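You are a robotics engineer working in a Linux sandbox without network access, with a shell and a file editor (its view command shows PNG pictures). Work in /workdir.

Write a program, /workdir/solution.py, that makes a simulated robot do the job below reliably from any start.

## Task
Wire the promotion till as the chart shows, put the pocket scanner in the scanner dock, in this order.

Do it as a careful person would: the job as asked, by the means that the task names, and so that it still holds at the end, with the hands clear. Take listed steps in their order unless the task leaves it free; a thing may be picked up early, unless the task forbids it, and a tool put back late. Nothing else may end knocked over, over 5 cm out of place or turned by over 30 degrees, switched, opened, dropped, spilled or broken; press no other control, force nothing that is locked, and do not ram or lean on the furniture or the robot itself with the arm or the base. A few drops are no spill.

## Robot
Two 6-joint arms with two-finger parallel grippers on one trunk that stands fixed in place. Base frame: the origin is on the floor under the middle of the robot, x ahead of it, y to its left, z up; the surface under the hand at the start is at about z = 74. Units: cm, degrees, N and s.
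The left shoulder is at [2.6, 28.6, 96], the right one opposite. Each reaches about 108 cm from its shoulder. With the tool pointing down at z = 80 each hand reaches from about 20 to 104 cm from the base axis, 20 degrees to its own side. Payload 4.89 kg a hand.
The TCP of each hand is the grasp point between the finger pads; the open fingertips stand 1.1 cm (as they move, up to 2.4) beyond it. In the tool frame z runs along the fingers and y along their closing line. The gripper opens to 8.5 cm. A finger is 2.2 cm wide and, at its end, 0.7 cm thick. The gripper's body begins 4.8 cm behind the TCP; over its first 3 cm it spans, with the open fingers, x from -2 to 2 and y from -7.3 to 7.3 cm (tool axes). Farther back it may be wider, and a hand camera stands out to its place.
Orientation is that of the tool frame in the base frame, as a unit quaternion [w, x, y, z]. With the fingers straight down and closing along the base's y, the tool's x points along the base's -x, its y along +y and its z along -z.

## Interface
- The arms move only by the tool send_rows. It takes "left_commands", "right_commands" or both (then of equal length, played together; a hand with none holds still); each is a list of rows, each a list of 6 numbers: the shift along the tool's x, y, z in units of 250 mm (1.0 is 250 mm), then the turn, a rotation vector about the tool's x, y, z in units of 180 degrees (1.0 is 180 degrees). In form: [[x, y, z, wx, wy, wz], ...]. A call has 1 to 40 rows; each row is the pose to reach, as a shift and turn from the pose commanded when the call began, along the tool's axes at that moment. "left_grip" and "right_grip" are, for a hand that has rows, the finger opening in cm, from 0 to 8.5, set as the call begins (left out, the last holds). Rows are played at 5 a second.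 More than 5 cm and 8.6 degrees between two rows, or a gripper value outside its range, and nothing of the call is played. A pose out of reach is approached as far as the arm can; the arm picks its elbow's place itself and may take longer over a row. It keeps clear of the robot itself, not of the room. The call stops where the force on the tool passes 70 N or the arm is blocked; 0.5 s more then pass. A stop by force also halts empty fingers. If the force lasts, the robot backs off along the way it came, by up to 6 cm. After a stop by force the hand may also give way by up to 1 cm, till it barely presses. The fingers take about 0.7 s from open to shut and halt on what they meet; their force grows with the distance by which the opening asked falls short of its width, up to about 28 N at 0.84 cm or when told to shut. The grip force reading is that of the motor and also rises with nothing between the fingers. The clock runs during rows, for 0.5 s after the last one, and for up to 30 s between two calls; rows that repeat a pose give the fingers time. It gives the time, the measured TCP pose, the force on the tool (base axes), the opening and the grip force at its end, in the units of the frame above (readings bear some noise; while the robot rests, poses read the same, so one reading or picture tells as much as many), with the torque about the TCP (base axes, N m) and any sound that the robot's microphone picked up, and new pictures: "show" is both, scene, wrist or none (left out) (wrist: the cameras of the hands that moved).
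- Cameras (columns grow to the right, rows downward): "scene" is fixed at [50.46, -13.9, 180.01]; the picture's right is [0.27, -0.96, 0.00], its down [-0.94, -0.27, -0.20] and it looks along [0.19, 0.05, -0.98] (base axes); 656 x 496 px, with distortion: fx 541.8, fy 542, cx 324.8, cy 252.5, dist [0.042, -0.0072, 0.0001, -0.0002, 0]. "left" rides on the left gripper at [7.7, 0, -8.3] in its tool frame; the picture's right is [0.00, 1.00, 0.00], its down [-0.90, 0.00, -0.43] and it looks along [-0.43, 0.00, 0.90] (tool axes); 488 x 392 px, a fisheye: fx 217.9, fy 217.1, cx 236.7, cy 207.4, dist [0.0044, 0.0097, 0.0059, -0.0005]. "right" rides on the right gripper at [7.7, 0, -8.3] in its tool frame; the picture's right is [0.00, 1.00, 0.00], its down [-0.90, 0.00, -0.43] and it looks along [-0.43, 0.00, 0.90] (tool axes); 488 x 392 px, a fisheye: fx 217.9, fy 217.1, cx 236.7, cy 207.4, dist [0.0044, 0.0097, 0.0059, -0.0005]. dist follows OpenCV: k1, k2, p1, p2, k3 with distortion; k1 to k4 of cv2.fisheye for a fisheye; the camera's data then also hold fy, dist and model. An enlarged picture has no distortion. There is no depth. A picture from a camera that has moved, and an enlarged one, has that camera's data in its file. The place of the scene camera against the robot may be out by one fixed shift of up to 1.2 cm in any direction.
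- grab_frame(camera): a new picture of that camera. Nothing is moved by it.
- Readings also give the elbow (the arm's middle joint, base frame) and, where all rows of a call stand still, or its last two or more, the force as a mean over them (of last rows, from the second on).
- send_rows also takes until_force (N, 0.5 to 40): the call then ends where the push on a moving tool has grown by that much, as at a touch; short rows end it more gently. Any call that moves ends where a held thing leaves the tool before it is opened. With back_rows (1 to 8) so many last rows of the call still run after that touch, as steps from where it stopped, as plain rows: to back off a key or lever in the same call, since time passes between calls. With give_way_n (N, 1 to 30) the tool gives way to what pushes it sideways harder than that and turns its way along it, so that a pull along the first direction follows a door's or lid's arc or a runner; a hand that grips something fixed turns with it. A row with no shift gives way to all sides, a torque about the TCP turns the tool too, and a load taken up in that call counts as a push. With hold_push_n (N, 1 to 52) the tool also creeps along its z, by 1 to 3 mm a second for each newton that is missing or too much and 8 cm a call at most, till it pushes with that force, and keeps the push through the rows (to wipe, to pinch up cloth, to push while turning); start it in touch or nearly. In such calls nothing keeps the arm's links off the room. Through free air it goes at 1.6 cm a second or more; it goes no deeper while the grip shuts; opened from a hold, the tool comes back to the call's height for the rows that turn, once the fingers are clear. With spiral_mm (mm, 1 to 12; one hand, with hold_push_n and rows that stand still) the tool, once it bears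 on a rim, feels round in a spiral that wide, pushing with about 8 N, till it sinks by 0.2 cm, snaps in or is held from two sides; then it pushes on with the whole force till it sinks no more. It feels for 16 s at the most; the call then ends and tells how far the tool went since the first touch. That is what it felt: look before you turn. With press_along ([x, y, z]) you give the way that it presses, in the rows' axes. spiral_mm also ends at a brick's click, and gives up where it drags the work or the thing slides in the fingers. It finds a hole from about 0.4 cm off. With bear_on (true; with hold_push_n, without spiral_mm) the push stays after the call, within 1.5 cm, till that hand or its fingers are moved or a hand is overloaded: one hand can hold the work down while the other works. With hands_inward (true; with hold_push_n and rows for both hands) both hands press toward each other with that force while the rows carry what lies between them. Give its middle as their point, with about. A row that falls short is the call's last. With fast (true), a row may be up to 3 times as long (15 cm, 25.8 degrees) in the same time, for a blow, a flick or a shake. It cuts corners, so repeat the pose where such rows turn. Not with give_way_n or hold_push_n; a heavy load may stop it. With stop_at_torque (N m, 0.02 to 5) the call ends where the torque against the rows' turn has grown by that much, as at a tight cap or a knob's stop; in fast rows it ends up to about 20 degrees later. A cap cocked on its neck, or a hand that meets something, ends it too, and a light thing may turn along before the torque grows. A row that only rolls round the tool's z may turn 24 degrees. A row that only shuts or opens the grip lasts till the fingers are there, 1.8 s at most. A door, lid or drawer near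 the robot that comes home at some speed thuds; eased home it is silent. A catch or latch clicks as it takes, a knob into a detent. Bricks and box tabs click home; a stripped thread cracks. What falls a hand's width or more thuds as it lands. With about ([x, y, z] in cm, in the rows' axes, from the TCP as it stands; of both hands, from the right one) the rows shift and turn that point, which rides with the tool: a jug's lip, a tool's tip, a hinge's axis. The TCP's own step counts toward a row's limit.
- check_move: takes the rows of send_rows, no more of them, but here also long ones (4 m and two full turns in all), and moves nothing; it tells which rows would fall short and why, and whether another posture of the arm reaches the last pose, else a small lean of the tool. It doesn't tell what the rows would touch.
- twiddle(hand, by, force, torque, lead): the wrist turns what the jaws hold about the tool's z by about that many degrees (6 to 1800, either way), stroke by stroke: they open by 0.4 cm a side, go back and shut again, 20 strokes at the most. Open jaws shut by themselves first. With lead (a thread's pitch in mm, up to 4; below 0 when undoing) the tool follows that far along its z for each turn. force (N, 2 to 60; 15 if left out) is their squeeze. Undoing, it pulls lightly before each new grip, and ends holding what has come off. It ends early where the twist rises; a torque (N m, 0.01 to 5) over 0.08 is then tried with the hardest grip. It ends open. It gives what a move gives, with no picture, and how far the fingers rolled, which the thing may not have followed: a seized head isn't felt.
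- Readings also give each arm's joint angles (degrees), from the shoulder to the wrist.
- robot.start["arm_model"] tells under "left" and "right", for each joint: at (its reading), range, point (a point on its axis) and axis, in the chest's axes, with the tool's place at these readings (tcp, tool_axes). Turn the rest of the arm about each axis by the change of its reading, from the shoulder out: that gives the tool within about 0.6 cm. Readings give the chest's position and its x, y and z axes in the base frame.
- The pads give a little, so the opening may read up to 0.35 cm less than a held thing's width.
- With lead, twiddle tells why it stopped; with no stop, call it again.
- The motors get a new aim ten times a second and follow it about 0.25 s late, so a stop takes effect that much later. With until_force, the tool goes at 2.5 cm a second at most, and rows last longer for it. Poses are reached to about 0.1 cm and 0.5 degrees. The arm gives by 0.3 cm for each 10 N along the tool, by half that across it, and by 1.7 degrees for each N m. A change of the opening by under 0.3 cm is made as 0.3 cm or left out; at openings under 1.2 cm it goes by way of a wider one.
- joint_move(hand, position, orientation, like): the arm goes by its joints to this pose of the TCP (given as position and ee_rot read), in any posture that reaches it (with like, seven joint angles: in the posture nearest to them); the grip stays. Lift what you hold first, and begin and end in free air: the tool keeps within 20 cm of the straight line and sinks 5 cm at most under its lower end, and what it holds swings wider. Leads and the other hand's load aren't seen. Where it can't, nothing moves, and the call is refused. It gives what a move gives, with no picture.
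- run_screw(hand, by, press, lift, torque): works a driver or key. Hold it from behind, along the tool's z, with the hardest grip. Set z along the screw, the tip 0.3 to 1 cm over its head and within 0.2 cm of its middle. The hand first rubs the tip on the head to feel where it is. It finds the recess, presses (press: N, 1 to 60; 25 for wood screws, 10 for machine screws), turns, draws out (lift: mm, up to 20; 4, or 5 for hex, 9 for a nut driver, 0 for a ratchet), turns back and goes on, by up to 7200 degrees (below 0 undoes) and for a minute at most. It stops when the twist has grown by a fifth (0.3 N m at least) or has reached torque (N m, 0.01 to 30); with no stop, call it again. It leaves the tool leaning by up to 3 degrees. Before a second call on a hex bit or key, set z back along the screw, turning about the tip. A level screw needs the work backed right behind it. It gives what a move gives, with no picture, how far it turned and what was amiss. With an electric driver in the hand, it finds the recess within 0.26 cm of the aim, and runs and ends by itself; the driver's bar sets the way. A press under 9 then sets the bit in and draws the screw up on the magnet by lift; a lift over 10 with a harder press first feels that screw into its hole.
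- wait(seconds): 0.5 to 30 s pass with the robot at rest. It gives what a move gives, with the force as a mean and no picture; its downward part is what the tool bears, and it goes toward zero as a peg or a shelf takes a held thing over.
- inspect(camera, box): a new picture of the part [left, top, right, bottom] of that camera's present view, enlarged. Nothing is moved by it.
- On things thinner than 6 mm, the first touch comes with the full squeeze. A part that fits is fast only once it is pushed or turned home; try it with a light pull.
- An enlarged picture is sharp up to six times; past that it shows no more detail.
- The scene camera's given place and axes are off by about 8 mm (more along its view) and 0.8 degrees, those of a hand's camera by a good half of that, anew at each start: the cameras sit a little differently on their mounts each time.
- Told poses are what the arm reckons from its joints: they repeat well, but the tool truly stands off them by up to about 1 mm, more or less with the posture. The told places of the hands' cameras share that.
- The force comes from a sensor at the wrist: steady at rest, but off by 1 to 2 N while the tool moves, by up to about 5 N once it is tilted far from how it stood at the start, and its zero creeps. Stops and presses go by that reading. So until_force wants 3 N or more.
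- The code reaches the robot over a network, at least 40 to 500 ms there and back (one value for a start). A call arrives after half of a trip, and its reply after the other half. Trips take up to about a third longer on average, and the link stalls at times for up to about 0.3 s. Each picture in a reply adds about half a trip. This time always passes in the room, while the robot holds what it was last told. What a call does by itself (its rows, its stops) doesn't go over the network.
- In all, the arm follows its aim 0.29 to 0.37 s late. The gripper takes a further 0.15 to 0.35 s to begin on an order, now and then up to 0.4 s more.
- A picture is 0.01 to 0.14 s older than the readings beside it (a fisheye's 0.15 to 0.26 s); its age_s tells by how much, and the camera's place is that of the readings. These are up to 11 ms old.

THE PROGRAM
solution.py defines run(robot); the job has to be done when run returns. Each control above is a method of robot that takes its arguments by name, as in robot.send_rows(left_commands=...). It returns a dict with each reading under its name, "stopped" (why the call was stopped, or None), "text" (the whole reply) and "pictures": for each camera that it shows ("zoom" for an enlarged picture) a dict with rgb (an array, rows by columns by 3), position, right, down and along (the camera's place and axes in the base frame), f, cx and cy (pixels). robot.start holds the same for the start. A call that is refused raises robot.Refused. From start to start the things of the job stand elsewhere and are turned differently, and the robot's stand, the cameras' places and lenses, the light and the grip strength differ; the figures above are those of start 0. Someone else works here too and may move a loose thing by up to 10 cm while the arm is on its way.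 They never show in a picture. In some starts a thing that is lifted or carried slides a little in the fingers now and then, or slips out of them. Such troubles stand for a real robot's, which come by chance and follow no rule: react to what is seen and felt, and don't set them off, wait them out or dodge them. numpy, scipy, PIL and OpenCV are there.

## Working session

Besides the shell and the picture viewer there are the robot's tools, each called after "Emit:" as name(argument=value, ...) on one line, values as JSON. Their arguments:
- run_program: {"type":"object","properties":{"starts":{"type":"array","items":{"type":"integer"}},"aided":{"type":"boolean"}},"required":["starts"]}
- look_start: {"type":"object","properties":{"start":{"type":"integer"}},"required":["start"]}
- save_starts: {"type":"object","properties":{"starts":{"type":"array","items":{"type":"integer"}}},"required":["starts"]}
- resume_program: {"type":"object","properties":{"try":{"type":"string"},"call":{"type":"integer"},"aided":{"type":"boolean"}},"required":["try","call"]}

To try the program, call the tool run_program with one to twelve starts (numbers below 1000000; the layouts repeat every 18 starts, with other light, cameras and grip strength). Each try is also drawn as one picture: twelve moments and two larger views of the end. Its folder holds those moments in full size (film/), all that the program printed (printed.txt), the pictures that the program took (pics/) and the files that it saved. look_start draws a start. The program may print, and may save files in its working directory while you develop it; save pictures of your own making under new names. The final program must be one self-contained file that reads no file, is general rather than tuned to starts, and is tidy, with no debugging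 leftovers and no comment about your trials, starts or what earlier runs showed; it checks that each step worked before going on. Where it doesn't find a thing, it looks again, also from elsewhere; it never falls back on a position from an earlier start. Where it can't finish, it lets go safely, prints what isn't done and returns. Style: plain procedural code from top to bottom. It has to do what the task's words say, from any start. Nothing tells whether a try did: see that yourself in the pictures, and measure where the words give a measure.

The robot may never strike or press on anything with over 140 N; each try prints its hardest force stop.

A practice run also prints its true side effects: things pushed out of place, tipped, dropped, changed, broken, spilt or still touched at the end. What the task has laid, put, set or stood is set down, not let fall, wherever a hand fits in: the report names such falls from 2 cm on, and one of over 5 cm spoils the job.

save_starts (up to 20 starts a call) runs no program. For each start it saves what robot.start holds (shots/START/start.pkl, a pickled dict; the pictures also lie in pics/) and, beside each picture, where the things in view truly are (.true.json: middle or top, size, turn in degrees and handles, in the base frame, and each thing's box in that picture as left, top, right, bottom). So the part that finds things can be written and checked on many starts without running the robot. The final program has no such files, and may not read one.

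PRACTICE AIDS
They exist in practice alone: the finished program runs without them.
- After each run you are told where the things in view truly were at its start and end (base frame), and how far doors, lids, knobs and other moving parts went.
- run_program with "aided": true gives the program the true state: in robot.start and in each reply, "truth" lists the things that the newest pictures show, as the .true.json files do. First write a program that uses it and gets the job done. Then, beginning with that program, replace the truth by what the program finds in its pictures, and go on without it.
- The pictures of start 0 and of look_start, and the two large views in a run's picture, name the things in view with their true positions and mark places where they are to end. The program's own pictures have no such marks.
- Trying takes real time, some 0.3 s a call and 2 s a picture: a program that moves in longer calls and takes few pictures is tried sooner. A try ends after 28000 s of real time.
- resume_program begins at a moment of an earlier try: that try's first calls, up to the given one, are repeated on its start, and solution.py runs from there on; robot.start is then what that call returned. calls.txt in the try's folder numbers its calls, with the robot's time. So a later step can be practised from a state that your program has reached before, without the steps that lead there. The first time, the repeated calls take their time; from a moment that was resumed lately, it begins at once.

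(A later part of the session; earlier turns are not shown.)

```bash
cd /workdir && sed -n 420,860p main.py
```

```text
    if colour == "white":    # its pin may look as white as its body
        clear &= (points[:, 0] < PLUG_HALF[0] - 0.3) | (np.abs(points[:, 1]) > 0.56)
    return tuple(part[clear] for part in edge)


def edge_images(picture, colour):
    """A score that falls at the edge of a thing of that colour, and where its inside is."""
    score, inside = strength(picture["colours"], colour), likeness(picture, colour)
    if colour == "white":
        score = score + 0.2 * np.minimum(picture["colours"][..., 2], 0.45)
    if colour == "teal":
        inside = np.maximum(inside, likeness(picture, "red"))    # the scanner's window
    return score, inside


def fit_thing(pictures, colour, expected, spread, starts, reaches):
    """Fits the silhouette of a plug or the scanner to the pictures.

    Each start is a change to the expected pose; the edges are sought within each of the
    reaches in turn. Returns the best pose and the share of its outline that was confirmed.
    The size is left a little free, as light and blur make a thing look larger or smaller.
    """
    images = [edge_images(p, colour) for p in pictures]
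    best_pose, best_share = expected, 0.0
    for start in starts:
        change = np.array([*start, 0], float)
        for reach in reaches:
            pose = nudged(expected, change[:6])
            edges = [edges_of(colour, seen_from(pose, p["pose"])[0]) for p in pictures]
            traces = [trace(p, *image, (pose[0], pose[1] * (1 + change[6])), edge, reach)
                      for p, image, edge in zip(pictures, images, edges)]

            def errors(x):
                position, axes = nudged(expected, x[:6])
                return np.concatenate([misfit(p, (position, axes * (1 + x[6])), t) for p, t in zip(pictures, traces)])
            change = solve(lambda x: errors(x) / max(1.0, 12 * reach), change, np.array([*spread, 0.012]))
        share = np.sum(np.exp(-(errors(change) / 2.5) ** 2)) / sum(len(edge[0]) for edge in edges)
        if share > best_share:
            best_pose, best_share = nudged(expected, change[:6]), share
    return best_pose, best_share


def along_sight(eye, pose, direction, distance):
    """The pose slid along the line of sight till it has come that far in the given direction."""
    sight = pose[0] - eye
    return pose[0] + sight * distance / (sight @ direction), pose[1]


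def resting(picture, pose, half, rounding):
    """Settles a box that was seen just above or below the counter onto it."""
    height = pose[0][2] - np.abs(pose[1][2]) @ (half - rounding) - rounding - COUNTER_Z
    return along_sight(picture["pose"][0], pose, UP, -height) if height < 0.2 else pose


# ---------------------------------------------------------------- sockets

def frame_matches(picture, xs, ys, zs):
    """How well a socket's frame matches at each x, y and z, and its contrast in colour there."""
    cell = ys[1] - ys[0]
    pad = np.ceil((FRAME_HALF + FRAME_BAND) / cell).astype(int)
    y, z = np.meshgrid(*[(np.arange(8 * k + 4) - 4 * k - 1.5) * cell / 4 for k in pad], indexing="ij")
    off_band = np.abs(np.maximum(np.abs(y) - FRAME_HALF[0], np.abs(z) - FRAME_HALF[1]) + FRAME_BAND / 2)
    band, window = (cv2.resize(np.float32(off_band < width), None, fx=0.25, fy=0.25, interpolation=cv2.INTER_AREA)
                    for width in (FRAME_BAND / 2, FRAME_BAND * 1.5))
    window /= window.sum()
    band -= np.sum(band * window)
    kernel = band * window / np.sqrt(np.sum(band ** 2 * window))
    y, z = np.meshgrid(ys[0] + cell * np.arange(-pad[0], len(ys) + pad[0]),
                       zs[0] + cell * np.arange(-pad[1], len(zs) + pad[1]), indexing="ij")
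    matches, contrasts = [], []
    for x in xs:
        flat = sample(picture["colours"], project(picture, np.stack([np.full_like(y, x), y, z], axis=-1)))
        contrast, mean, square = (cv2.filter2D(image, -1, k)[pad[0]:-pad[0], pad[1]:-pad[1]]
                                  for image, k in ((flat, kernel), (flat, window), (flat ** 2, window)))
        variance = np.maximum(square - mean ** 2, 0).sum(axis=2)
        matches.append(np.linalg.norm(contrast, axis=2) / np.sqrt(variance + 0.03 ** 2))
        contrasts.append(contrast)
    return np.array(matches), np.array(contrasts)


def frame_colour(contrast):
    """The colour of a frame that differs from its housing by this red, green and blue, or None."""
    apart, colour = min((np.linalg.norm(unit(contrast) - usual), name) for name, usual in FRAME_CONTRASTS)
    return colour if apart < 0.25 else None


def frames_in(picture):
    """The likely frames in a picture of the row of devices: (match, colour, position)."""
    xs = np.arange(70, 105, 0.8)
    ys = picture["pose"][0][1] + np.arange(-22, 22, 0.1)
    matches, contrasts = frame_matches(picture, xs, ys, SOCKET_Z + np.arange(-1.5, 1.55, 0.1))
    found = []
    while matches.max() > 0.42:
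        i, j, k = np.unravel_index(matches.argmax(), matches.shape)
        found.append((matches[i, j, k], frame_colour(contrasts[i, j, k]), np.array([xs[i], ys[j], SOCKET_Z])))
        matches[np.ix_(np.abs(xs - xs[i]) < 5, np.abs(ys - ys[j]) < 3)] = 0
    return found


def row_of(frames):
    """The x of the row in which the clearest frames lie."""
    return np.median([position[0] for _, _, position in sorted(frames, key=lambda frame: -frame[0])[:12]])


def name_sockets(frames):
    """Sorts frames into the chart's ten sockets; there are none if one is missing."""
    chosen = []
    for _, colour, (x, y, z) in sorted(frames, key=lambda frame: -frame[0]):
        if abs(x - row_of(frames)) < 3.5 and all(abs(y - other[1]) > 2.8 for _, other in chosen):
            chosen.append((colour, np.array([row_of(frames), y, z])))
    pairs = [[position for name, position in chosen if name == colour][:2] for colour, _, _ in CHART]
    if min(map(len, pairs)) < 2:
        return []
    till_y = np.median([position[1] for pair in pairs for position in pair])
    sockets = []
    for (colour, label, device), pair in zip(CHART, pairs):
        on_till, on_device = sorted(pair, key=lambda position: abs(position[1] - till_y))
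        for name, housing, position in ((f"the till's {label} socket", "till", on_till),
                                        (f"the {device}", device, on_device)):
            sockets.append({"colour": colour, "name": name, "device": housing,
                            "pose": (position, np.eye(3)), "wired": False, "misses": 0})
    return sockets


def find_sockets(job):
    """Looks along the row of devices, and again from other places till all sockets are seen."""
    frames = []
    for back, aside in ((20, 0), (13, 8), (18, -8), (11, 3)):
        x = (row_of(frames) if frames else 84) - back
        for y in np.array([-2, -20, -38, 12, 32, 52]) + aside:
            hand = hand_for((x, y))
            if travel(job, hand, (np.array([x, y, TRAVEL_Z]), tool_axes(35)), opening=8.5):
                ahead = placed(tool_pose(job, hand), (CAMERA_PLACE + 30 * CAMERA_AXES[:, 2], np.eye(3)))[0]
                frames += [frame for frame in frames_in(close_view(job, hand, ahead + 2 * UP, 14)) if frame[1]]
        job["sockets"] = name_sockets(frames)
        if job["sockets"]:
            return True
    return False


def frame_edges():
    """Points on the outer and inner edges of a frame's band, in the socket's own frame."""
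    points, outward, along = [], [], []
    for axis, side, inset in itertools.product((0, 1), (-1, 1), (0, 1)):
        normal, tangent = side * np.eye(3)[1 + axis], np.eye(3)[2 - axis]
        for distance in np.linspace(-1, 1, 14) * (FRAME_HALF[1 - axis] - 0.35):
            points.append(normal * (FRAME_HALF[axis] - inset * FRAME_BAND) + tangent * distance)
            outward.append(normal * (1 - 2 * inset))
            along.append(tangent)
    return np.array(points), np.array(outward), np.array(along)


def fit_frame(picture, socket):
    """The socket's pose and its traced frame in a close picture, or None if it isn't clear."""
    x, y, z = socket["pose"][0]
    xs, ys, zs = x + np.arange(-1.8, 1.9, 0.3), y + np.arange(-1.2, 1.2, 0.05), z + np.arange(-1.6, 1.6, 0.05)
    matches, contrasts = frame_matches(picture, xs, ys, zs)
    i, j, k = np.unravel_index(matches.argmax(), matches.shape)
    score = (picture["colours"] @ unit(contrasts[i, j, k])).astype(np.float32)
    expected, edge = (np.array([xs[i], ys[j], zs[k]]), np.eye(3)), frame_edges()
    change = np.zeros(6)
    for reach in (0.12, 0.08, 0.05):
        traced = trace(picture, score, None, nudged(expected, change), edge, reach)
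        change = solve(lambda x: misfit(picture, nudged(expected, x), traced), change,
                       np.array([1, 1, 1, 0.1, 0.1, 2]))
    pose = nudged(expected, change)
    if np.sum(np.abs(misfit(picture, pose, traced)) < 1.5) < 0.55 * len(edge[0]):
        return None
    return pose, traced


def calibrate(job, hand, sockets):
    """Finds how the camera sits on the hand, from several views of one socket's frame."""
    for socket in sockets:
        views = []
        for distance, lean, yaw in ((23, 15, 0), (23, 15, 40), (34, 40, 25), (34, 15, 0), (34, 40, -25), (23, 15, -40)):
            goal = aim(socket["pose"][0], distance, lean, yaw)
            if move(job, hand, goal) if views else travel(job, hand, goal, opening=8.5):
                picture = close_view(job, hand, socket["pose"][0], 4.2)
                fitted = fit_frame(picture, socket)
                if fitted:
                    views.append((picture, fitted[1]))
        if len(views) < 5:
            continue

        def errors(x):
            pose = nudged(socket["pose"], x[6:])
            return np.concatenate([misfit({**p, "pose": nudged(p["pose"], x[:6])}, pose, t) for p, t in views])
        change = np.zeros(12)
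        for pixel in (20, 4):
            change = solve(lambda x: errors(x) / pixel, change,
                           np.array([0.6, 0.6, 0.6, 0.8, 0.8, 0.8, 3, 3, 0.02, 0.02, 0.02, 3]))
        if np.median(np.abs(errors(change))) < 3:
            job["mounting"][hand] = change[:6]
            return True
    return False


def measure_socket(job, hand, socket):
    """Takes a close look at a socket, with the hand held as it will be for plugging."""
    for distance, lean, yaw in ((20, 20, 0), (22, 30, 20), (22, 30, -20)):
        if travel(job, hand, aim(socket["pose"][0], distance, lean, yaw), opening=6.0):
            picture = close_view(job, hand, socket["pose"][0], 3.6)
            fitted = fit_frame(picture, socket)
            if fitted:
                position, axes = along_sight(picture["pose"][0], fitted[0], UP, SOCKET_Z - fitted[0][0][2])
                socket["pose"] = position, turn(z=angles(axes)[2])
                return True
    return False


def seat(socket, out=0.0):
    """The pose of a plug's body when it is that far from home."""
    return placed(socket["pose"], (np.array([-PLUG_HALF[0] - out, 0, 0]), np.eye(3)))


# ---------------------------------------------------------------- plugs

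def plug_template(yaw, cell):
    """Weights that favour a body with a boot behind it and nothing of that colour round it."""
    offsets = cell * np.arange(-int(3.3 / cell), int(3.3 / cell) + 1)
    x, y, _ = np.moveaxis(grid(offsets, offsets, 0.0) @ turn(z=yaw), -1, 0)
    y = np.abs(y)
    body = (np.abs(x) < PLUG_HALF[0] - 0.1) & (y < PLUG_HALF[1] - 0.1)
    boot = (x < -PLUG_HALF[0] - 0.3) & (x > -3.0) & (y < 0.2)
    beside = (np.abs(x) < PLUG_HALF[0]) & (y > 1.15) & (y < 1.6)
    behind = (x < -PLUG_HALF[0] - 0.5) & (x > -2.8) & (y > 0.6) & (y < 1.3)
    return np.float32(0.75 * body / body.sum() + 0.25 * boot / boot.sum()
                      - 0.6 * beside / beside.sum() - 0.3 * behind / behind.sum())


def bridged(flat, cables):
    """The likeness of a thing, with the gaps filled where cables of other colours lie across it."""
    closed = cv2.morphologyEx(flat, cv2.MORPH_CLOSE, cv2.getStructuringElement(cv2.MORPH_ELLIPSE, (11, 11)))
    return np.maximum(flat, np.minimum(closed, cv2.dilate(cables, np.ones((5, 5)))))


def plugs_in(job, picture, colour, least, mistaken):
    """The rough poses of the loose plugs of a colour in a view from above, the clearest first."""
    cell = 0.12
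    row = [socket["pose"][0][1] for socket in job["sockets"]]
    xs = row_x(job) + np.arange(-27, 8, cell)
    ys = picture["pose"][0][1] + np.arange(-24, 24, cell)
    pixels = project(picture, grid(xs, ys, COUNTER_Z + 0.75))
    flat = sample(likeness(picture, colour) * ~covered_by(picture, obstacles(job)), pixels)
    if least < CLEAR_MATCH:
        others = [likeness(picture, other) for other, _, _ in CHART if other != colour]
        flat = bridged(flat, sample(np.max(others, axis=0), pixels))
    yaws = np.arange(-180, 180, 7.5)
    matches = np.array([cv2.filter2D(flat, -1, plug_template(yaw, cell)) for yaw in yaws])
    x, y = np.meshgrid(xs, ys, indexing="ij")
    matches *= (x > row_x(job) - COUNTER_FRONT) & (y > min(row) - 16) & (y < max(row) + 16)
    for position in mistaken:
        matches *= np.hypot(x - position[0], y - position[1]) > 2.0
    plugs = []
    while matches.max() > least and len(plugs) < 2:
        k, i, j = np.unravel_index(matches.argmax(), matches.shape)
        plugs.append((np.array([xs[i], ys[j], COUNTER_Z + PLUG_HALF[2]]), turn(z=yaws[k])))
        matches *= np.hypot(x - xs[i], y - ys[j]) > 3.2
    return plugs


def row_x(job):
    return np.median([socket["pose"][0][0] for socket in job["sockets"]])


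def find_plug(job, hand, socket, other, mistaken=()):
    """Looks for the end of the lead that lies on this socket's side; None if it isn't seen.

    What lies at the mistaken places is passed over.
    """
    y = socket["pose"][0][1]
    side = np.sign(y - other["pose"][0][1])
    for back, aside, least in ((4, 0, CLEAR_MATCH), (10, -12, CLEAR_MATCH), (10, 12, CLEAR_MATCH),
                               (16, 0, 0.75), (0, 5, 0.7), (6, -6, 0.6)):
        if travel(job, hand, (np.array([row_x(job) - back, y + side * aside, 94.0]), tool_axes(10)), opening=8.5):
            plugs = plugs_in(job, wide_view(job, hand), socket["colour"], least, mistaken)
            if other["wired"] and plugs:
                return plugs[0]
            if len(plugs) == 2 or plugs and side * (plugs[0][0][1] - (y + other["pose"][0][1]) / 2) > 0:
                return max(plugs, key=lambda plug: side * plug[0][1])
    return None


def fit_lying_plug(job, hand, colour, rough):
    """The plug's exact pose from a close picture, or None if it isn't there."""
    picture = close_view(job, hand, rough[0], 3.6)
    roll, _, yaw = angles(rough[1])
    level = rough[0], turn(z=yaw)
    spread, reaches = (1, 1, 0.15, 30, 3, 20), (0.6, 0.3, 0.12, 0.06)
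    plug, share = fit_thing([picture], colour, level, spread, [(0, 0, 0, roll, 0, 0)], reaches)
    if share < 0.9:
        starts = [(0, 0, 0.2, roll, 0, 0) for roll in (-60, -30, 30, 60, 90)]
        starts += [(x, 0, 0, 0, 0, yaw) for x in (-0.6, 0.6) for yaw in (-15, 15)]
        other = fit_thing([picture], colour, level, spread, starts, reaches)
        if other[1] > share + 0.05:
            plug, share = other
    # An inner edge is easily taken for an end, so the ends are sought once more from nearby.
    roll, _, yaw = angles(plug[1])
    other = fit_thing([picture], colour, (plug[0], turn(z=yaw)), spread,
                      [(x, 0, 0, roll, 0, 0) for x in np.arange(-0.8, 0.5, 0.2)], (0.1, 0.06, 0.06))
    if other[1] > share + 0.02:
        plug, share = other
    return resting(picture, plug, PLUG_HALF, PLUG_ROUNDING) if share > 0.6 else None


def plug_grasp(plug, lean):
    """The tool pose that takes the plug square by its sides, as low as the counter allows."""
    roll, pitch, yaw = angles(plug[1])
    axes = turn(np.clip((roll + 45) % 90 - 45, -15, 15), np.clip(pitch, -10, 10), yaw) @ tool_axes(lean)
    return off_the_counter((plug[0] - 0.3 * plug[1][:, 0] - axes[:, 2] * (FINGER_REACH - 0.25), axes), PLUG_OPENING)


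def choose_grasp(job, hand, plug):
    """The grasp whose lean keeps the gripper off the devices while it takes the plug, or None."""
    boxes = obstacles(job)
    best, most_room = None, -0.3
    for lean in (15, 25, 35):
        grasp = plug_grasp(plug, lean)
        room = min(clearance(boxes, raised(grasp, height), PLUG_OPENING) for height in (0, 2, 4, 6, 9))
        if most_room < min(room, 0.6) and reachable(job, hand, raised(grasp, 9)):
            best, most_room = grasp, room
    return best


def lower_onto(job, hand, goal, tolerance):
    """Lowers the fingers gently to the goal. True unless they came to rest on something."""
    move(job, hand, raised(goal, 1.6), 1.0)
    move(job, hand, goal, 0.4, until_force=5)
    return tool_pose(job, hand)[0][2] < goal[0][2] + tolerance


def sidle_up(job, hand, grasp):
    """Comes along the plug to the grasp from where the fingers find room. True if they got there."""
    ahead = np.cross(grasp[1][:, 1], UP)
    for distance in (-2.4, 2.4, -4.0, -5.5):
        move(job, hand, raised(tool_pose(job, hand), 1.2), 1.0)
        entry = grasp[0] + distance * ahead, grasp[1]
        if clearance(obstacles(job), entry, PLUG_OPENING) > 0.3 and lower_onto(job, hand, entry, 0.55):
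            level = max(0.0, tool_pose(job, hand)[0][2] - grasp[0][2])
            return move(job, hand, raised(grasp, level), 0.3, until_force=12)
    return False


def grip_plug(job, hand, plug, any_roll):
    """Shuts the fingers on the plug. Returns its pose in the tool frame, or None."""
    if abs(set_fingers(job, hand, 0) - 2 * PLUG_HALF[1]) > (0.55 if any_roll else 0.15):
        set_fingers(job, hand, PLUG_OPENING)
        return None
    position, axes = seen_from(tool_pose(job, hand), plug)
    roll = np.degrees(np.arctan2(-axes[1, 2], axes[1, 1]))
    return position * (1, 0, 1), axes @ turn(x=45 - (roll + 45) % 90)


def hover_over_plug(job, hand, colour, plug):
    """Brings the fingers just above the plug, looking twice. Returns its exact pose, or None."""
    for height in (9.0, 3.0):
        grasp = choose_grasp(job, hand, plug)
        if grasp is None:
            return None
        hover = raised(grasp, height)
        if not (travel(job, hand, hover, PLUG_OPENING) if height > 5 else move(job, hand, hover, 2.0)):
            return None
        plug = fit_lying_plug(job, hand, colour, plug)
        if plug is None:
            return None
    return plug


def pick_plug(job, hand, colour, plug):
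    """Takes the plug from the counter. Returns its pose in the tool frame, or None."""
    grasp = choose_grasp(job, hand, plug)
    if grasp and (lower_onto(job, hand, grasp, 0.3) or sidle_up(job, hand, grasp)):
        return grip_plug(job, hand, plug, colour == ROUND_PIN)
    return None


def fit_held_plug(job, hand, colour, held):
    """Sees how the plug now sits in the fingers. Returns its pose in the tool frame, or None."""
    tool = tool_pose(job, hand)
    heading = unit(held[1][:, 0] * (1, 0, 1))
    width = np.array([0.0, 1.0, 0.0])
    square = placed(tool, (held[0] * (1, 0, 1), np.array([heading, width, np.cross(heading, width)]).T))
    gap = finger_gap(job, hand)
    rolls = [0] if abs(gap - 1.6) < 0.08 else [90, -90] if gap < 1.3 else [-60, -25, 25, 60]
    spread = (0.3, 0.05, 0.2, 0.1, 4, 0.1) if rolls == [0] else (0.3, 0.05, 0.2, 60, 4, 0.1)
    picture = close_view(job, hand, square[0], 2.7)
    plug, share = fit_thing([picture], colour, square, spread,
                            [(0, 0, 0, roll, 0, 0) for roll in rolls], (0.5, 0.25, 0.12, 0.06))
    if share < 0.45:
        starts = [(x, 0, 0, roll, pitch, 0) for roll in rolls for x in (-0.9, 0, 0.9) for pitch in (-15, 0, 15)]
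        plug, share = fit_thing([picture], colour, square, spread, starts, (0.5, 0.25, 0.12, 0.06))
    return seen_from(tool, plug) if share > 0.35 else None


def has_slid(held, seen):
    """Whether the plug's front is seen higher or lower in the picture than where it was taken."""
    before, now = (position + axes[:, 0] * PLUG_HALF[0] - CAMERA_PLACE for position, axes in (held, seen))
    return abs(np.degrees(np.arctan2(now[0], now[2]) - np.arctan2(before[0], before[2]))) > 1.2


def plugging_pose(socket, held, out):
    """The tool pose that holds the plug in line with the socket, that far from home.

    After each miss the aim lies a little to another side.
    """
    goal = nudged(seat(socket, out), np.array([0, *AIMS[socket["misses"] % len(AIMS)], 0, 0, 0]))
    if socket["colour"] == ROUND_PIN:
        sideways = held[1][1]
        goal = goal[0], goal[1] @ turn(x=-np.degrees(np.arctan2(sideways[2], sideways[1])))
    return tool_for(goal, held)


def carry_plug(job, hand, socket, held):
    """Brings the held plug before the socket. Returns how it then sits in the fingers, or None."""
    here = tool_pose(job, hand)
    lifted = raised(here, max(SOCKET_Z - placed(here, held)[0][2], 1.0))
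    ready = plugging_pose(socket, held, PIN_LENGTH[socket["colour"]] + 2.2)
    behind = plugging_pose(socket, held, 6.0)
    if clearance(obstacles(job), plugging_pose(socket, held, 0), finger_gap(job, hand)) < -0.5:
        return None
    path = [lifted, ready]
    if abs(lifted[0][1] - ready[0][1]) > 1.5:
        path[1:1] = [(np.array([min(lifted[0][0], behind[0][0]), *lifted[0][1:]]), lifted[1]), behind]
    if not all(move(job, hand, goal, 1.5) and holding(job, hand) for goal in path):
        return None
    seen = fit_held_plug(job, hand, socket["colour"], held)
    if seen is None:
        return held
    if has_slid(held, seen) and socket["misses"] % 2 == 0:
        return seen
    # Across the fingers the plug is taken as seen, so that it shares the camera's error with the socket.
    return held[0] + (0, np.clip(seen[0][1], -0.15, 0.15), 0), held[1]


def push_home(job, hand, socket, held):
    """Pushes the plug straight into the socket. True if it clicked."""
    move(job, hand, plugging_pose(socket, held, -0.6), 0.1, until_force=24)
    return "snap" in str(job["reply"].get("heard"))
```

```bash
cd /workdir && sed -n 860,1300p main.py
```

```text
def put_plug_down(job, hand, socket, held):
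    """Draws the plug back from the socket and lays it on the counter."""
    here = tool_pose(job, hand)
    out = -seen_from(seat(socket), placed(here, held))[0][0]
    back = here[0] - max(0.0, 5.0 - out) * socket["pose"][1][:, 0], here[1]
    move(job, hand, back, 0.6)
    drop = placed(back, held)[0][2] - COUNTER_Z - PLUG_HALF[2]
    move(job, hand, raised(back, -drop), 0.4, until_force=4)


def let_go_of_plug(job, hand):
    """Opens a little, draws back, and opens wide so that no cable stays caught between the fingers."""
    set_fingers(job, hand, PLUG_OPENING)
    position, axes = tool_pose(job, hand)
    move(job, hand, (position - 4 * axes[:, 2], axes), 1.5)
    set_fingers(job, hand, 6.0)


def plug_in(job, hand, socket, held):
    """Takes the held plug to the socket and pushes it in; if it doesn't click, lays it down again."""
    now = carry_plug(job, hand, socket, held)
    clicked = False
    if now and move_exactly(job, hand, plugging_pose(socket, now, PIN_LENGTH[socket["colour"]] + 0.5), 0.6):
        clicked = push_home(job, hand, socket, now)
        socket["misses"] += not clicked
    if not clicked and holding(job, hand):
        put_plug_down(job, hand, socket, now or held)
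    let_go_of_plug(job, hand)
    return clicked


def push_again(job, hand, socket, out, last_try):
    """Takes hold of a plug that sticks out and pushes it home. If the last try fails, draws it out."""
    plug = seat(socket, out)
    grasp = plug_grasp(plug, 15)
    if travel(job, hand, raised(grasp, 3), PLUG_OPENING + 0.5) and lower_onto(job, hand, grasp, 0.3):
        held = grip_plug(job, hand, plug, True)
        if held and not push_home(job, hand, {**socket, "misses": 0}, held) and last_try:
            put_plug_down(job, hand, socket, held)
    let_go_of_plug(job, hand)


def sticks_out(job, hand, socket):
    """How far from home the plug in this socket is, at its worse side; None if no plug is seen."""
    rolls = (0, -30, 30, -60, 60, 90) if socket["colour"] == ROUND_PIN else (0,)
    starts = [(-out, 0, 0, roll, 0, 0) for roll in rolls for out in (0, 0.4, 0.8)]
    for lean, yaw in ((15, 0), (20, 25)):
        if travel(job, hand, aim(seat(socket)[0], 20, lean, yaw), opening=6.0):
            plug, share = fit_thing([close_view(job, hand, seat(socket)[0], 3.2)], socket["colour"], seat(socket),
                                    (1, 0.15, 0.03, 60, 2, 4), starts, (0.3, 0.15, 0.06))
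            if share > 0.7:
                position, axes = seen_from(seat(socket), plug)
                return PLUG_HALF[1] * abs(axes[1, 0]) - position[0]
    return None


def check_socket(job, socket):
    """Looks whether a plug is home in the socket, and sees to one that is only partly in."""
    hand = hand_for(socket["pose"][0])
    out = sticks_out(job, hand, socket)
    for limit, last_try in zip(HOME_WITHIN, (False, True)):
        if out is not None and out > limit:
            push_again(job, hand, socket, out, last_try)
            out = sticks_out(job, hand, socket)
    socket["wired"] = out is not None and out <= HOME_WITHIN[1]
    return socket["wired"]


def wire_end(job, socket, other):
    """Plugs one end of a lead into this socket and checks that it is home."""
    hand = hand_for(socket["pose"][0])
    mistaken = []
    for _ in range(5):
        if socket["wired"]:
            break
        measure_socket(job, hand, socket)
        plug = find_plug(job, hand, socket, other, mistaken)
        if plug is None and not mistaken:
            break
        if plug is None:
            mistaken = []
            continue
        exact = hover_over_plug(job, hand, socket["colour"], plug)
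        if exact is None:
            mistaken.append(plug[0])
            continue
        held = pick_plug(job, hand, socket["colour"], exact)
        if held:
            plug_in(job, hand, socket, held)
            check_socket(job, socket)


def plan_wiring(job):
    """The leads that are not yet in, each as its two sockets, in a safe order.

    Plugs that lie close to the till come first, before other leads cover them. Of a lead's
    ends, one that might slide off the counter comes first, else the one nearer its socket.
    """
    leads = list(zip(job["sockets"][0::2], job["sockets"][1::2]))
    ends = [end for lead in leads for end in (lead, lead[::-1]) if not end[0]["wired"]]
    distances = {socket["name"]: 0.0 for socket in job["sockets"]}
    for socket, other in sorted(ends, key=lambda end: end[0]["pose"][0][1]):
        plug = find_plug(job, hand_for(socket["pose"][0]), socket, other)
        distances[socket["name"]] = socket["pose"][0][0] - plug[0][0] if plug else 10.0
    leads.sort(key=lambda lead: min(distances[lead[0]["name"]], 9.0))
    return [sorted(lead, key=lambda socket: distances[socket["name"]],
                   reverse=bool(max(distances[socket["name"]] for socket in lead) > 16)) for lead in leads]


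def wire_till(job):
    """Wires the leads, then checks every socket and makes good what is amiss."""
    for _ in range(3):
        for first, second in plan_wiring(job):
            wire_end(job, first, second)
            wire_end(job, second, first)
        for socket in sorted(job["sockets"], key=lambda socket: -socket["pose"][0][1]):
            check_socket(job, socket)
        if all(socket["wired"] for socket in job["sockets"]):
            return True
    return False


# ---------------------------------------------------------------- the scanner

def dock_of(job):
    return next(socket for socket in job["sockets"] if socket["device"] == "scanner dock")


def upright(scanner):
    return scanner[1][2, 2] > 0.9


def spot_scanner(job, x, y):
    """Roughly where the scanner is, as seen from above that place, or None."""
    if not travel(job, "right", (np.array([x, y, 100.0]), tool_axes(15)), opening=8.5):
        return None
    picture = wide_view(job, "right")
    like = likeness(picture, "teal")
    xs, ys = row_x(job) + np.arange(-24, 28, 0.3), dock_of(job)["pose"][0][1] + np.arange(-26, 48, 0.3)
    column = np.mean([cv2.blur(sample(like, project(picture, grid(xs, ys, COUNTER_Z + z))), (9, 9))
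                      for z in np.arange(1, 10)], axis=0)
    if column.max() < 0.3:
        return None
    i, j = np.mean(np.nonzero(column > 0.9 * column.max()), axis=1).astype(int)
    return np.array([xs[i], ys[j], COUNTER_Z + SCANNER_HALF[2]])


def fit_scanner(pictures, rough):
    """The pose of the scanner, standing or fallen, and the share of its outline that confirms it."""
    reaches = (2.0, 1.0, 0.5, 0.2, 0.1)
    fits = [fit_thing(pictures, "teal", (rough, np.eye(3)), (3, 3, 0.1, 0.5, 0.5, 200),
                      [(0, 0, 0, 0, 0, yaw) for yaw in range(-90, 90, 30)], reaches)]
    if fits[0][1] < 0.85:
        middles = [np.argwhere(likeness(picture, "teal") > 0.5)[:, ::-1] for picture in pictures]
        if min(map(len, middles)) == 0:
            return fits[0][0], 0.0
        middle = least_squares(lambda point: np.concatenate(
            [project(p, point) - np.median(pixels, axis=0) for p, pixels in zip(pictures, middles)]), rough).x
        turns = [(0, 0)] + [(90, yaw) for yaw in range(0, 180, 30)] + [(45, yaw) for yaw in range(0, 360, 45)]
        fits += [fit_thing(pictures, "teal", (middle, turn(0, tilt, yaw) @ turn(z=roll)), (2, 2, 2, 30, 30, 30),
                           [np.zeros(6)], reaches) for tilt, yaw in turns for roll in (0, 90)]
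    return max(fits, key=lambda fit: fit[1])


def plainness(job, scanner):
    """Above 0 if the end that the scanner's z points to is seen to be plain, below 0 if it isn't."""
    outward = scanner[1][:, 2]
    end = scanner[0] + SCANNER_HALF[2] * outward
    for back in (0.2, 0.5, 0.8):
        sight = unit(UP + 0.45 * outward - (back, 0, 0))
        axes = tool_axes(30 * back - 5)
        view = end + 24 * sight - axes @ CAMERA_PLACE, axes
        if sight @ outward > 0.2 and reachable(job, "right", raised(view, 3)) and travel(job, "right", view, 8.5):
            picture = close_view(job, "right", end, 4.0)
            face = grid(np.linspace(-0.25, 0.25, 5), np.linspace(-1.2, 1.2, 15), 0.0) @ scanner[1].T
            colours = sample(picture["colours"], project(picture, end + face))
            return np.percentile(strength(colours, "teal") / (colours.sum(axis=2) + 0.15), 75) - 0.03
    return 0.0


def top_up(job, scanner):
    """The scanner's pose with z toward its top, which is the end with the window."""
    ways = scanner, (scanner[0], scanner[1] @ turn(x=180))
    if any(map(upright, ways)):
        return max(ways, key=upright)
    return min(ways, key=lambda way: plainness(job, way))


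def find_scanner(job):
    """Looks for the scanner from up to four places and keeps its pose in the job."""
    x, y, _ = dock_of(job)["pose"][0]
    places = [(x - 8, y + 8), (x - 12, y + 26), (x, y - 8)]
    if job["scanner"] is not None:
        places.insert(0, (min(job["scanner"][0][0] - 4, x), job["scanner"][0][1]))
    job["scanner"] = None
    for place, lean in zip(places, itertools.cycle((18, 5))):
        rough = spot_scanner(job, *place)
        if rough is None:
            continue
        pictures = [close_view(job, "right", rough, 8.5) for yaw in (-25, 25)
                    if travel(job, "right", aim(rough, 30, lean, yaw))]
        if len(pictures) == 2:
            pose, share = fit_scanner(pictures, rough)
            if share > 0.6:
                job["scanner"] = top_up(job, pose)
                return True
    return False


def scanner_grasp(scanner, quarter, depth, lean):
    """The tool pose that takes the scanner that far from its top, after so many quarter turns round it."""
    axes = scanner[1] @ tool_axes(lean, 90 * quarter)
    return off_the_counter((scanner[0] + scanner[1][:, 2] * (SCANNER_HALF[2] - depth) - 0.5 * axes[:, 2], axes), 6.6)


def choose_scanner_grasp(job, scanner):
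    """The quarter turns, depth and lean of the best grasp for which there is room, or None.

    A fallen scanner is best taken at a slant, so that the hand can stand it up.
    """
    boxes = obstacles({**job, "scanner": None})
    depths, leans = (2.2, 1.4, 0.6), (20, 10, 30)
    if not upright(scanner):
        depths, leans = (2.2, 3.6, 5.0), [lean for lean in range(-130, 131, 10) if abs(lean) > 10]
    choices = []
    for quarter, depth, lean in itertools.product(range(4), depths, leans):
        grasp = scanner_grasp(scanner, quarter, depth, lean)
        yaw = abs(angles(grasp[1] @ TOOL_DOWN)[2])
        opening = 2 * SCANNER_HALF[1 - quarter % 2] + 2
        if (yaw < 110 and grasp[1][2, 2] < -0.75 and abs(grasp[1][2, 1]) < 0.45
                and min(clearance(boxes, raised(grasp, height), opening) for height in (0, 3)) > 0.3):
            cost = yaw + 120 * (quarter % 2) + 80 * abs(depth - 2.2) + 3 * abs(abs(lean) - 20)
            choices.append((cost, quarter, depth, lean))
    for _, *choice in sorted(choices):
        if reachable(job, "right", raised(scanner_grasp(scanner, *choice), 7.5)):
            return choice
    return None


def pick_scanner(job):
    """Takes the scanner by its upper part. Returns its pose in the tool frame, or None."""
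    scanner = job["scanner"]
    choice = choose_scanner_grasp(job, scanner)
    if choice is None:
        return None
    quarter, depth, _ = choice
    width = 2 * SCANNER_HALF[1 - quarter % 2]
    if not travel(job, "right", raised(scanner_grasp(scanner, *choice), 4.3 + min(depth, 2.2)), opening=width + 2):
        return None
    picture = close_view(job, "right", scanner[0] + UP, 6.5)
    spread = np.concatenate([np.abs(scanner[1].T) @ (0.5, 0.5, 0.05), np.abs(scanner[1].T) @ (0.1, 0.1, 5)])
    scanner, share = fit_thing([picture], "teal", scanner, spread, [np.zeros(6)], (0.6, 0.3, 0.1))
    if share < 0.45:
        return None
    scanner = resting(picture, scanner, SCANNER_HALF, SCANNER_ROUNDING)
    grasp = scanner_grasp(scanner, *choice)
    if not move(job, "right", grasp, 0.5, until_force=4) or abs(set_fingers(job, "right", 0) - width) > 0.5:
        set_fingers(job, "right", width + 2)
        return None
    job["scanner"] = None
    position, axes = seen_from(tool_pose(job, "right"), scanner)
    return position * (1, 0, 1), axes @ turn(z=180 * (quarter // 2))


def fit_held_scanner(job, held):
    """The scanner's pose in the tool frame: as it was taken, unless it is seen to have slid."""
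    tool = tool_pose(job, "right")
    expected = placed(tool, held)
    broad = abs(held[1][1, 1]) > 0.7
    spread = (0.5, 0.05, 1, 0.5, 8, 1) if broad else (0.05, 0.5, 1, 8, 0.5, 1)
    starts = [(0, 0, -slide, tilt * (not broad), tilt * broad, 0) for slide in (0, 1, 2, 3) for tilt in (0, -10, 10)]
    pictures = [close_view(job, "right", expected[0], 6.5)]
    _, unmoved_share = fit_thing(pictures, "teal", expected, spread, [np.zeros(6)], (0.25, 0.1))
    seen, share = fit_thing(pictures, "teal", expected, spread, starts, (0.5, 0.25, 0.1))
    return seen_from(tool, seen) if share > max(0.55, unmoved_share + 0.1) else held


def carry_scanner(job, held, above):
    """Carries the scanner to that pose, in front of the devices if they are in the way."""
    here = tool_pose(job, "right")
    x, y, z = placed(here, held)[0]
    level = max(z, above[0][2])
    path = [raised(here, level - z)]
    if y > above[0][1] + 5 and x < row_x(job):
        lane = min(x, row_x(job) - 6)
        path += [tool_for((np.array([lane, at, level]), above[1]), held) for at in (y, above[0][1])]
    path.append(tool_for(raised(above, level - above[0][2]), held))
    return all(move(job, "right", pose, 1.2) and holding(job, "right") for pose in path)


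def stand_scanner(job, held, foot, rim):
    """Carries the scanner over a rim that high and stands it on `foot`. True if it stands there."""
    goal = raised(foot, SCANNER_HALF[2])
    now = held
    for x, y in ((0, 0), (0, 0), (0.35, 0), (-0.35, 0), (0, 0.35), (0, -0.35)):
        target = goal[0] + (x, y, 0), goal[1]
        arrived = holding(job, "right") and carry_scanner(job, now, raised(target, rim + 1.2))
        if not holding(job, "right"):
            return False
        now = fit_held_scanner(job, held)
        if arrived and move_exactly(job, "right", tool_for(raised(target, rim + 0.5), now), 1.0):
            move(job, "right", tool_for(raised(target, -1.5), now), 0.25, until_force=6)
            if placed(tool_pose(job, "right"), now)[0][2] < goal[0][2] + 1.4:
                job["scanner"] = goal
                return True
            move(job, "right", tool_for(raised(target, rim + 1.2), now), 1.0)
    return False


def either_way(job, foot, held):
    """Of the two ways round that the scanner can stand on `foot`, the one that suits the wrist."""
    def strain(pose):
        axes = tool_for(pose, held)[1]
        return 2 * angle_between(axes, TOOL_DOWN) + angle_between(axes, tool_pose(job, "right")[1])
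    return min((foot, (foot[0], foot[1] @ turn(z=180))), key=strain)


def parking_place(job):
    """Beyond the end of the row and behind it, where no lead and no hand at work comes."""
    return placed(dock_of(job)["pose"], (np.array([10.0, -15.0, COUNTER_Z - SOCKET_Z]), np.eye(3)))


def right_scanner(job, held):
    """Stands a fallen scanner up beside the dock; where the grasp forbids that, lays it there within easy reach."""
    lifted = raised(tool_pose(job, "right"), 13.0)
    spot = dock_of(job)["pose"][0] + (-3.0, -13.0, COUNTER_Z - SOCKET_Z)
    standing = [(spot + SCANNER_HALF[2] * UP, turn(z=yaw)) for yaw in range(0, 360, 30)]
    lying = [(spot + SCANNER_HALF[quarter % 2] * UP, turn(0, 90, heading) @ turn(z=90 * quarter))
             for heading in (100, 140, 180, 220, 260) for quarter in range(4)]
    for goals in (standing, lying):
        for down in sorted((tool_for(goal, held) for goal in goals), key=lambda t: angle_between(t[1], lifted[1])):
            over = raised(down, max(8.0, lifted[0][2] - down[0][2]))
            if (down[1][2, 2] < -0.45 and clearance(obstacles(job), down, 6.6) > 1
                    and reachable(job, "right", lifted, over, down)):
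                return all(move(job, "right", pose, 1.2) for pose in (lifted, over, raised(down, 2.0)))
    return False


def park_scanner(job, held):
    """Puts the held scanner down out of the way and lets go of it."""
    if not upright(placed(tool_pose(job, "right"), held)):
        right_scanner(job, held)
        set_down(job, "right")
    elif not stand_scanner(job, held, either_way(job, parking_place(job), held), 0.6):
        set_down(job, "right")
    let_go(job, "right")


def clear_scanner(job):
    """Stands the scanner out of the way of the wiring."""
    for _ in range(5):
        if not find_scanner(job):
            return False
        x, y, _ = job["scanner"][0]
        if x > row_x(job) + 5 and y < parking_place(job)[0][1] + 5:
            return True
        held = pick_scanner(job)
        if held:
            park_scanner(job, held)
    return False


def is_docked(job, floor):
    """Whether the scanner is seen standing on the floor of the dock's pocket."""
    expected = raised(floor, SCANNER_HALF[2])
    pictures = [close_view(job, "right", expected[0], 7.5) for yaw in (-25, 25)
                if travel(job, "right", aim(expected[0], 28, 18, yaw), opening=8.5)]
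    upper_half = raised(expected, 2.0), SCANNER_HALF - (0.3, 0.3, 2.5)
    if not pictures or min(likeness(p, "teal")[covered_by(p, [upper_half])].mean() for p in pictures) < 0.25:
        return False
    seen, share = fit_thing(pictures, "teal", expected, (0.3, 0.3, 0.5, 2, 2, 3), [np.zeros(6)], (0.5, 0.25, 0.1))
    return share > 0.5 and np.linalg.norm(seen[0] - expected[0]) < 0.7


def dock_scanner(job):
    """Puts the scanner into the dock's pocket and checks that it stands in it."""
    floor = placed(dock_of(job)["pose"], (POCKET_FLOOR, np.eye(3)))
    for _ in range(7):
        held = find_scanner(job) and pick_scanner(job)
        if not held:
            continue
        scanner, foot = placed(tool_pose(job, "right"), held), either_way(job, floor, held)
        beside = foot[0] + (0, -8.0, COUNTER_Z + SCANNER_HALF[2] + 1.8 - foot[0][2]), foot[1]
        if upright(scanner) and scanner[0][1] < beside[0][1] - 2:    # as far as it can, it goes low
            carry_scanner(job, held, beside)
        if upright(scanner) and stand_scanner(job, held, foot, POCKET_DEPTH):
            let_go(job, "right")
            if is_docked(job, floor):
                return True
        else:
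            park_scanner(job, held)
    return False


# ---------------------------------------------------------------- the job

def loose_ends(job):
    """What is undone when the work ends early; the scanner is docked only after the wiring."""
    return [f"the {socket['colour']} lead is not in {socket['name']}"
            for socket in job["sockets"] if not socket["wired"]] + ["the scanner is not in its dock"]


def do_job(job):
    """Does the steps in their order. Returns what is left undone."""
    if not find_sockets(job):
        return ["the sockets were not all found, so nothing is wired and the scanner is not docked"]
    for hand in HANDS:
        own = [socket for socket in job["sockets"] if hand_for(socket["pose"][0]) == hand]
        own.sort(key=lambda socket: (socket["colour"] == "white", abs(abs(socket["pose"][0][1]) - 28)))
        calibrate(job, hand, own)
        for socket in sorted(own, key=lambda socket: socket["pose"][0][1]):
            measure_socket(job, hand, socket)
    clear_scanner(job)
    if not wire_till(job):
        return loose_ends(job)
    return [] if dock_scanner(job) else ["the scanner is not in its dock"]


def run(robot):
    job = {"robot": robot, "reply": robot.start, "sockets": [], "scanner": None,
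           "tints": {hand: [] for hand in HANDS}, "mounting": {hand: np.zeros(6) for hand in HANDS}}
    for hand in HANDS:
        develop(job, hand, robot.start["pictures"][hand])
    try:
        undone = do_job(job)
    except robot.Refused as refusal:
        undone = [f"the work broke off, as the robot refused a call ({refusal})", *loose_ends(job)]
        for hand in HANDS:
            set_down(job, hand)
            let_go(job, hand)
    for hand in HANDS:
        rest(job, hand)
    print("Not done: " + "; ".join(undone) + "." if undone else "The till is wired and the scanner is in its dock.")
```

```bash
cd /workdir && cat droptest.py && cat sc.sh && cat mk.sh && cat dev.py && ls runs | tail -40
```

```text
def _instead(job):
    rng=np.random.default_rng(int(abs(job["robot"].start["pictures"]["right"]["rgb"].sum()))%100000)
    find_sockets(job)
    own=[s for s in job["sockets"] if hand_for(s["pose"][0])=="right"]
    own.sort(key=lambda s:(s["colour"]=="white",abs(abs(s["pose"][0][1])+0-28)))
    calibrate(job,"right",own)
    measure_socket(job,"right",dock_of(job))
    floor=placed(dock_of(job)["pose"],(POCKET_FLOOR,np.eye(3)))
    for k in range(3):
        held=find_scanner(job) and pick_scanner(job)
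        if not held: _log("NO PICK FOR DROP"); break
        share=rng.choice([rng.uniform(0.03,0.2),rng.uniform(0.1,0.4),rng.uniform(0.3,0.9)])
        off=np.array([5.4,-15,0])*share+rng.normal(0,0.3,3)*(1,1,0)
        foot=either_way(job,floor,held)
        carry_scanner(job,held,(foot[0]+off+(0,0,9.6),foot[1]@turn(*rng.normal(0,3,3))))
        set_fingers(job,"right",8.5); rise(job,"right")
        wide_view(job,"right")
        _log("DROPPED",off,[t for t in _D["truth"] if "scanner" in t["name"]])
        ok=dock_scanner(job)
        _log("RESULT",ok,[t for t in _D["truth"] if "scanner" in t["name"]])
        if not ok: break
    return []
for f in "$@"; do echo == $f; grep -E "DROPPED|RESULT|NO PICK|choose_sc|right_sc|plainness|is_docked ->|pick_scanner -> None|find_scanner -> False|stand_scanner.*False|STOP.*(left th|blocked)|reach" $f/printed.txt | grep -v check_move | sed -E "s/'name': 'pocket scanner', //; s/'size'.*'yaw'/yaw/; s/, 'foot_top.*//; s/choose_scanner_grasp/grasp/; s/^\[([0-9]+)\|[0-9]+\]/\1/; s/ -> / /" | cut -c1-110 | uniq -f1 | tr '\n' ';' | sed 's/[0-9]* DROPPED/\nDROPPED/g' | cut -c1-700; echo; done
#!/bin/bash
cd /workdir; cat main.py dev.py "$@" > solution.py; python3 -c "import solution"


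# ======== practice harness (not part of the program)
import re as _re, pickle as _pk, time as _time, functools as _ft, traceback as _tb
np.set_printoptions(precision=2, suppress=True, linewidth=220)
_D = {"n": 0, "job": None, "truth": {}, "calls": 0}
def _fmt(v):
    if isinstance(v, tuple) and len(v) == 2 and isinstance(v[1], np.ndarray) and v[1].shape == (3, 3):
        return f"<{v[0]} {np.round(angles(v[1]), 1)}>"
    if isinstance(v, (tuple, list)): return "(" + ", ".join(_fmt(x) for x in v) + ")"
    if isinstance(v, dict): return v.get("name", "") + ("/" + v["colour"] if "colour" in v else "")
    if isinstance(v, (float, np.floating)): return f"{v:.2f}"
    if isinstance(v, np.ndarray) and v.size > 12: return "."
    return str(v)
def _log(*a):
    print(f"[{_D['calls']}|{_D['job']['reply']['clock']:.0f}]", *a)
def _wrap(name, post=None, args=True):
    f = globals()[name]
    @_ft.wraps(f)
    def g(*a, **k):
        r = f(*a, **k)
        _log(name, *[_fmt(x) for x in a[1:] if args and not isinstance(x, (tuple, list))], "->", _fmt(r), post(a, r) if post else "")
        return r
    globals()[name] = g
def _truth(colour, near):
    name = "pocket scanner" if colour == "teal" else colour + " plug"
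    ts = [t for t in _D["truth"] or [] if t["name"] == name]
    if not ts: return None
    return min(ts, key=lambda t: np.linalg.norm(np.array(t["centre"]) - near))
_fit_thing = fit_thing
def fit_thing(pictures, colour, expected, spread, starts, reaches):
    t0 = _time.time()
    pose, share = _fit_thing(pictures, colour, expected, spread, starts, reaches)
    import sys
    who = sys._getframe(1).f_code.co_name
    t = _truth(colour, pose[0]); note = ""
    if t:
        c = pose[0] + (0 if colour == "teal" else pose[1][:, 0] * (PIN_LENGTH[colour] - 1) / 2)
        note = f"ERR {c - t['centre']} yaw {(angles(pose[1])[2] - t['yaw']) % 180 - 90:.1f} tilt {t['tilt']} z {t['foot_top_z']}"
    if who == "<listcomp>" or who == "fit_scanner" and len(starts) == 1: return pose, share
    _D["n"] += 1
    _log(f"  fit{_D['n']:03d} {who} {colour} {_fmt(pose)} share {share:.2f} n{len(starts)} {_time.time() - t0:.1f}s", note)
    _pk.dump(dict(who=who, pics=[{k: (v.astype(np.float16) if k == "colours" else v) for k, v in p.items() if k != "rgb"} for p in pictures], colour=colour, expected=expected,
                  spread=spread, starts=starts, reaches=reaches, pose=pose, share=share, truth=t, reply={k: v for k, v in _D["job"]["reply"].items() if k not in ("pictures", "truth", "text")}), open(f"fit{_D['n']:03d}.pkl", "wb"))
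    return pose, share
_send = send
def send(job, hand, rows, opening=None, **options):
    r = _send(job, hand, rows, opening, **options)
    extra = [l for l in r["text"].split("\n") if not l.startswith(("clock", "left_", "right_", "chest", "left j", "right j"))]
    if extra or r["stopped"] or "until_force" in options:
        _log("   send", hand, options.get("until_force", ""), [_re.sub(r"stopped in row (\d+) .*?: (.{22}).*", r"STOP\1 \2", e) for e in extra], "at", r[hand + "_position"], "F", r[hand + "_ft_force"], "gap", r[hand + "_finger_gap"], r[hand + "_finger_force"])
    return r
_wrap("find_sockets", lambda a, r: [(s["colour"], s["pose"][0][:2].round(1).tolist()) for s in a[0]["sockets"]])
_wrap("calibrate", lambda a, r: a[0]["mounting"][a[1]])
_wrap("measure_socket", lambda a, r: _fmt(a[2]["pose"]))
_wrap("push_home", lambda a, r: f"rel {seen_from(seat(a[2]), placed(tool_pose(a[0], a[1]), a[3]))[0]} heldy {a[3][0][1]:.2f}")
_wrap("grip_plug", lambda a, r: finger_gap(a[0], a[1]))
_slid = has_slid
def has_slid(held, seen):
    b = []
    for position, axes in (held, seen):
        x, _, z = (position + np.outer((1, -1), axes[:, 0]) * PLUG_HALF[0] - CAMERA_PLACE).T
        b.append(np.degrees(np.arctan2(x, z)))
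    _log("slid?", b[1] - b[0], _slid(held, seen))
    return _slid(held, seen)
for _n in "find_plug hover_over_plug pick_plug choose_scanner_grasp spot_scanner fit_scanner top_up right_scanner plainness park_scanner sidle_up lower_onto fit_held_plug carry_plug push_again sticks_out put_plug_down plug_in wire_end find_scanner pick_scanner fit_held_scanner stand_scanner clear_scanner dock_scanner is_docked carry_scanner".split() + globals().get("_MORE", []):
    if _n in globals(): _wrap(_n)
_do_job = do_job
def do_job(job):
    _D["job"] = job
    return globals().get("_instead", _do_job)(job)
class _Spy:
    def __init__(self, robot): self._r = robot
    def __getattr__(self, name):
        v = getattr(self._r, name)
        if not callable(v) or name == "Refused": return v
        def call(**k):
            r = v(**k); _D["calls"] += 1
            if r.get("truth"): _D["truth"] = r["truth"]
            if name == "check_move" and _D.setdefault("cm", {}).setdefault(r["text"][:12], _D["calls"]) == _D["calls"]: _log("check_move", {k: v for k, v in r.items() if k != "truth"})
            return r
        return call
_run = run
def run(robot):
    _run(_Spy(robot))
    print("\n" + " " * 2500)
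011_start11
011_start12
011_start13
011_start14
011_start2
011_start3
011_start5
011_start6
011_start8
011_start9
012_start19
012_start22
012_start25
012_start26
012_start28
012_start30
012_start33
012_start34
012_start35
012_start36
012_start41
012_start47
013_start33
014_start36
015_start0
015_start1
015_start12
015_start14
015_start16
015_start3
015_start7
015_start9
016_start0
016_start1
016_start12
016_start14
016_start16
016_start3
016_start7
016_start9
```

```bash
cd /workdir && grep -n -B6 -A2 "left th" runs/016_start3/printed.txt | cut -c1-260 | head -40; echo; grep -n -B4 "left th" runs/016_start9/printed.txt | cut -c1-260 | head -30; grep -c "left th" runs/01[12]_start*/printed.txt
```

```text
79-[158|270] top_up -> <[ 85.57 -14.33  83.75] [ 0.3  0.2 -0.6]> 
80-[158|270] find_scanner -> True 
81-[159|270] choose_scanner_grasp -> (0, 2.20, 20) 
82-[161|276]   fit015 pick_scanner teal <[ 85.59 -14.33  83.73] [0.2 0.2 0.8]> share 0.58 n1 0.0s ERR [-0.01  0.07  2.13] yaw 0.8 tilt 0 z [76.6, 86.6]
83-[162|280]    send right 4 [] at [85.39, -14.37, 86.96] F [0.0, -0.2, -0.6] gap 6.65 0.1
84-[163|283] pick_scanner -> <[0.91 0.   3.12] [179.9 -20.  179.9]> 
85:[165|287]    send right  ['STOP7 the held thing left th'] at [87.75, -21.34, 89.41] F [0.6, -0.4, -1.3] gap 2.39 1.5
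86-[165|287] carry_scanner -> False 
87-[166|289]    send right  ['heard: thud'] at [87.74, -21.34, 89.42] F [0.4, -0.3, -1.4] gap 8.51 0.0

40-[77|135] choose_scanner_grasp -> (0, 2.20, 20) 
41-[79|141]   fit009 pick_scanner teal <[ 85.61 -14.35  83.87] [-0.1 -0.1 -0.7]> share 0.57 n1 0.0s ERR [0.11 0.05 2.27] yaw -0.7 tilt 0 z [76.6, 86.6]
42-[80|145]    send right 4 [] at [85.52, -14.28, 87.15] F [0.1, 0.4, 0.9] gap 6.59 0.1
43-[81|147] pick_scanner -> <[ 1.05 -0.    3.12] [179.9 -20.1 179.8]> 
44:[83|151]    send right  ['STOP7 the held thing left th'] at [87.03, -19.17, 89.41] F [-0.1, 0.5, 0.7] gap 0.0 4.4
--
86-[140|258] choose_scanner_grasp -> (0, 2.20, 20) 
87-[142|264]   fit018 pick_scanner teal <[ 85.61 -14.3   83.77] [-0.1 -0.5 -0.7]> share 0.57 n1 0.1s ERR [0.11 0.1  2.17] yaw -0.7 tilt 0 z [76.6, 86.6]
88-[143|269]    send right 4 [] at [85.43, -14.3, 87.01] F [-0.2, -0.2, 0.9] gap 6.59 0.1
89-[144|271] pick_scanner -> <[ 0.96 -0.    3.11] [179.8 -19.8 179.8]> 
90:[146|275]    send right  ['STOP7 the held thing left th'] at [88.03, -21.62, 89.38] F [0.1, -0.1, 0.9] gap 2.83 2.3
runs/011_start0/printed.txt:54
runs/011_start10/printed.txt:97
runs/011_start11/printed.txt:63
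runs/011_start12/printed.txt:157
runs/011_start13/printed.txt:64
runs/011_start14/printed.txt:54
runs/011_start2/printed.txt:72
runs/011_start3/printed.txt:81
runs/011_start5/printed.txt:63
runs/011_start6/printed.txt:72
runs/011_start8/printed.txt:88
runs/011_start9/printed.txt:81
runs/012_start19/printed.txt:77
runs/012_start22/printed.txt:63
runs/012_start25/printed.txt:63
runs/012_start26/printed.txt:72
runs/012_start28/printed.txt:79
runs/012_start30/printed.txt:72
runs/012_start33/printed.txt:90
runs/012_start34/printed.txt:63
runs/012_start35/printed.txt:72
runs/012_start36/printed.txt:55
runs/012_start41/printed.txt:63
runs/012_start47/printed.txt:64
```

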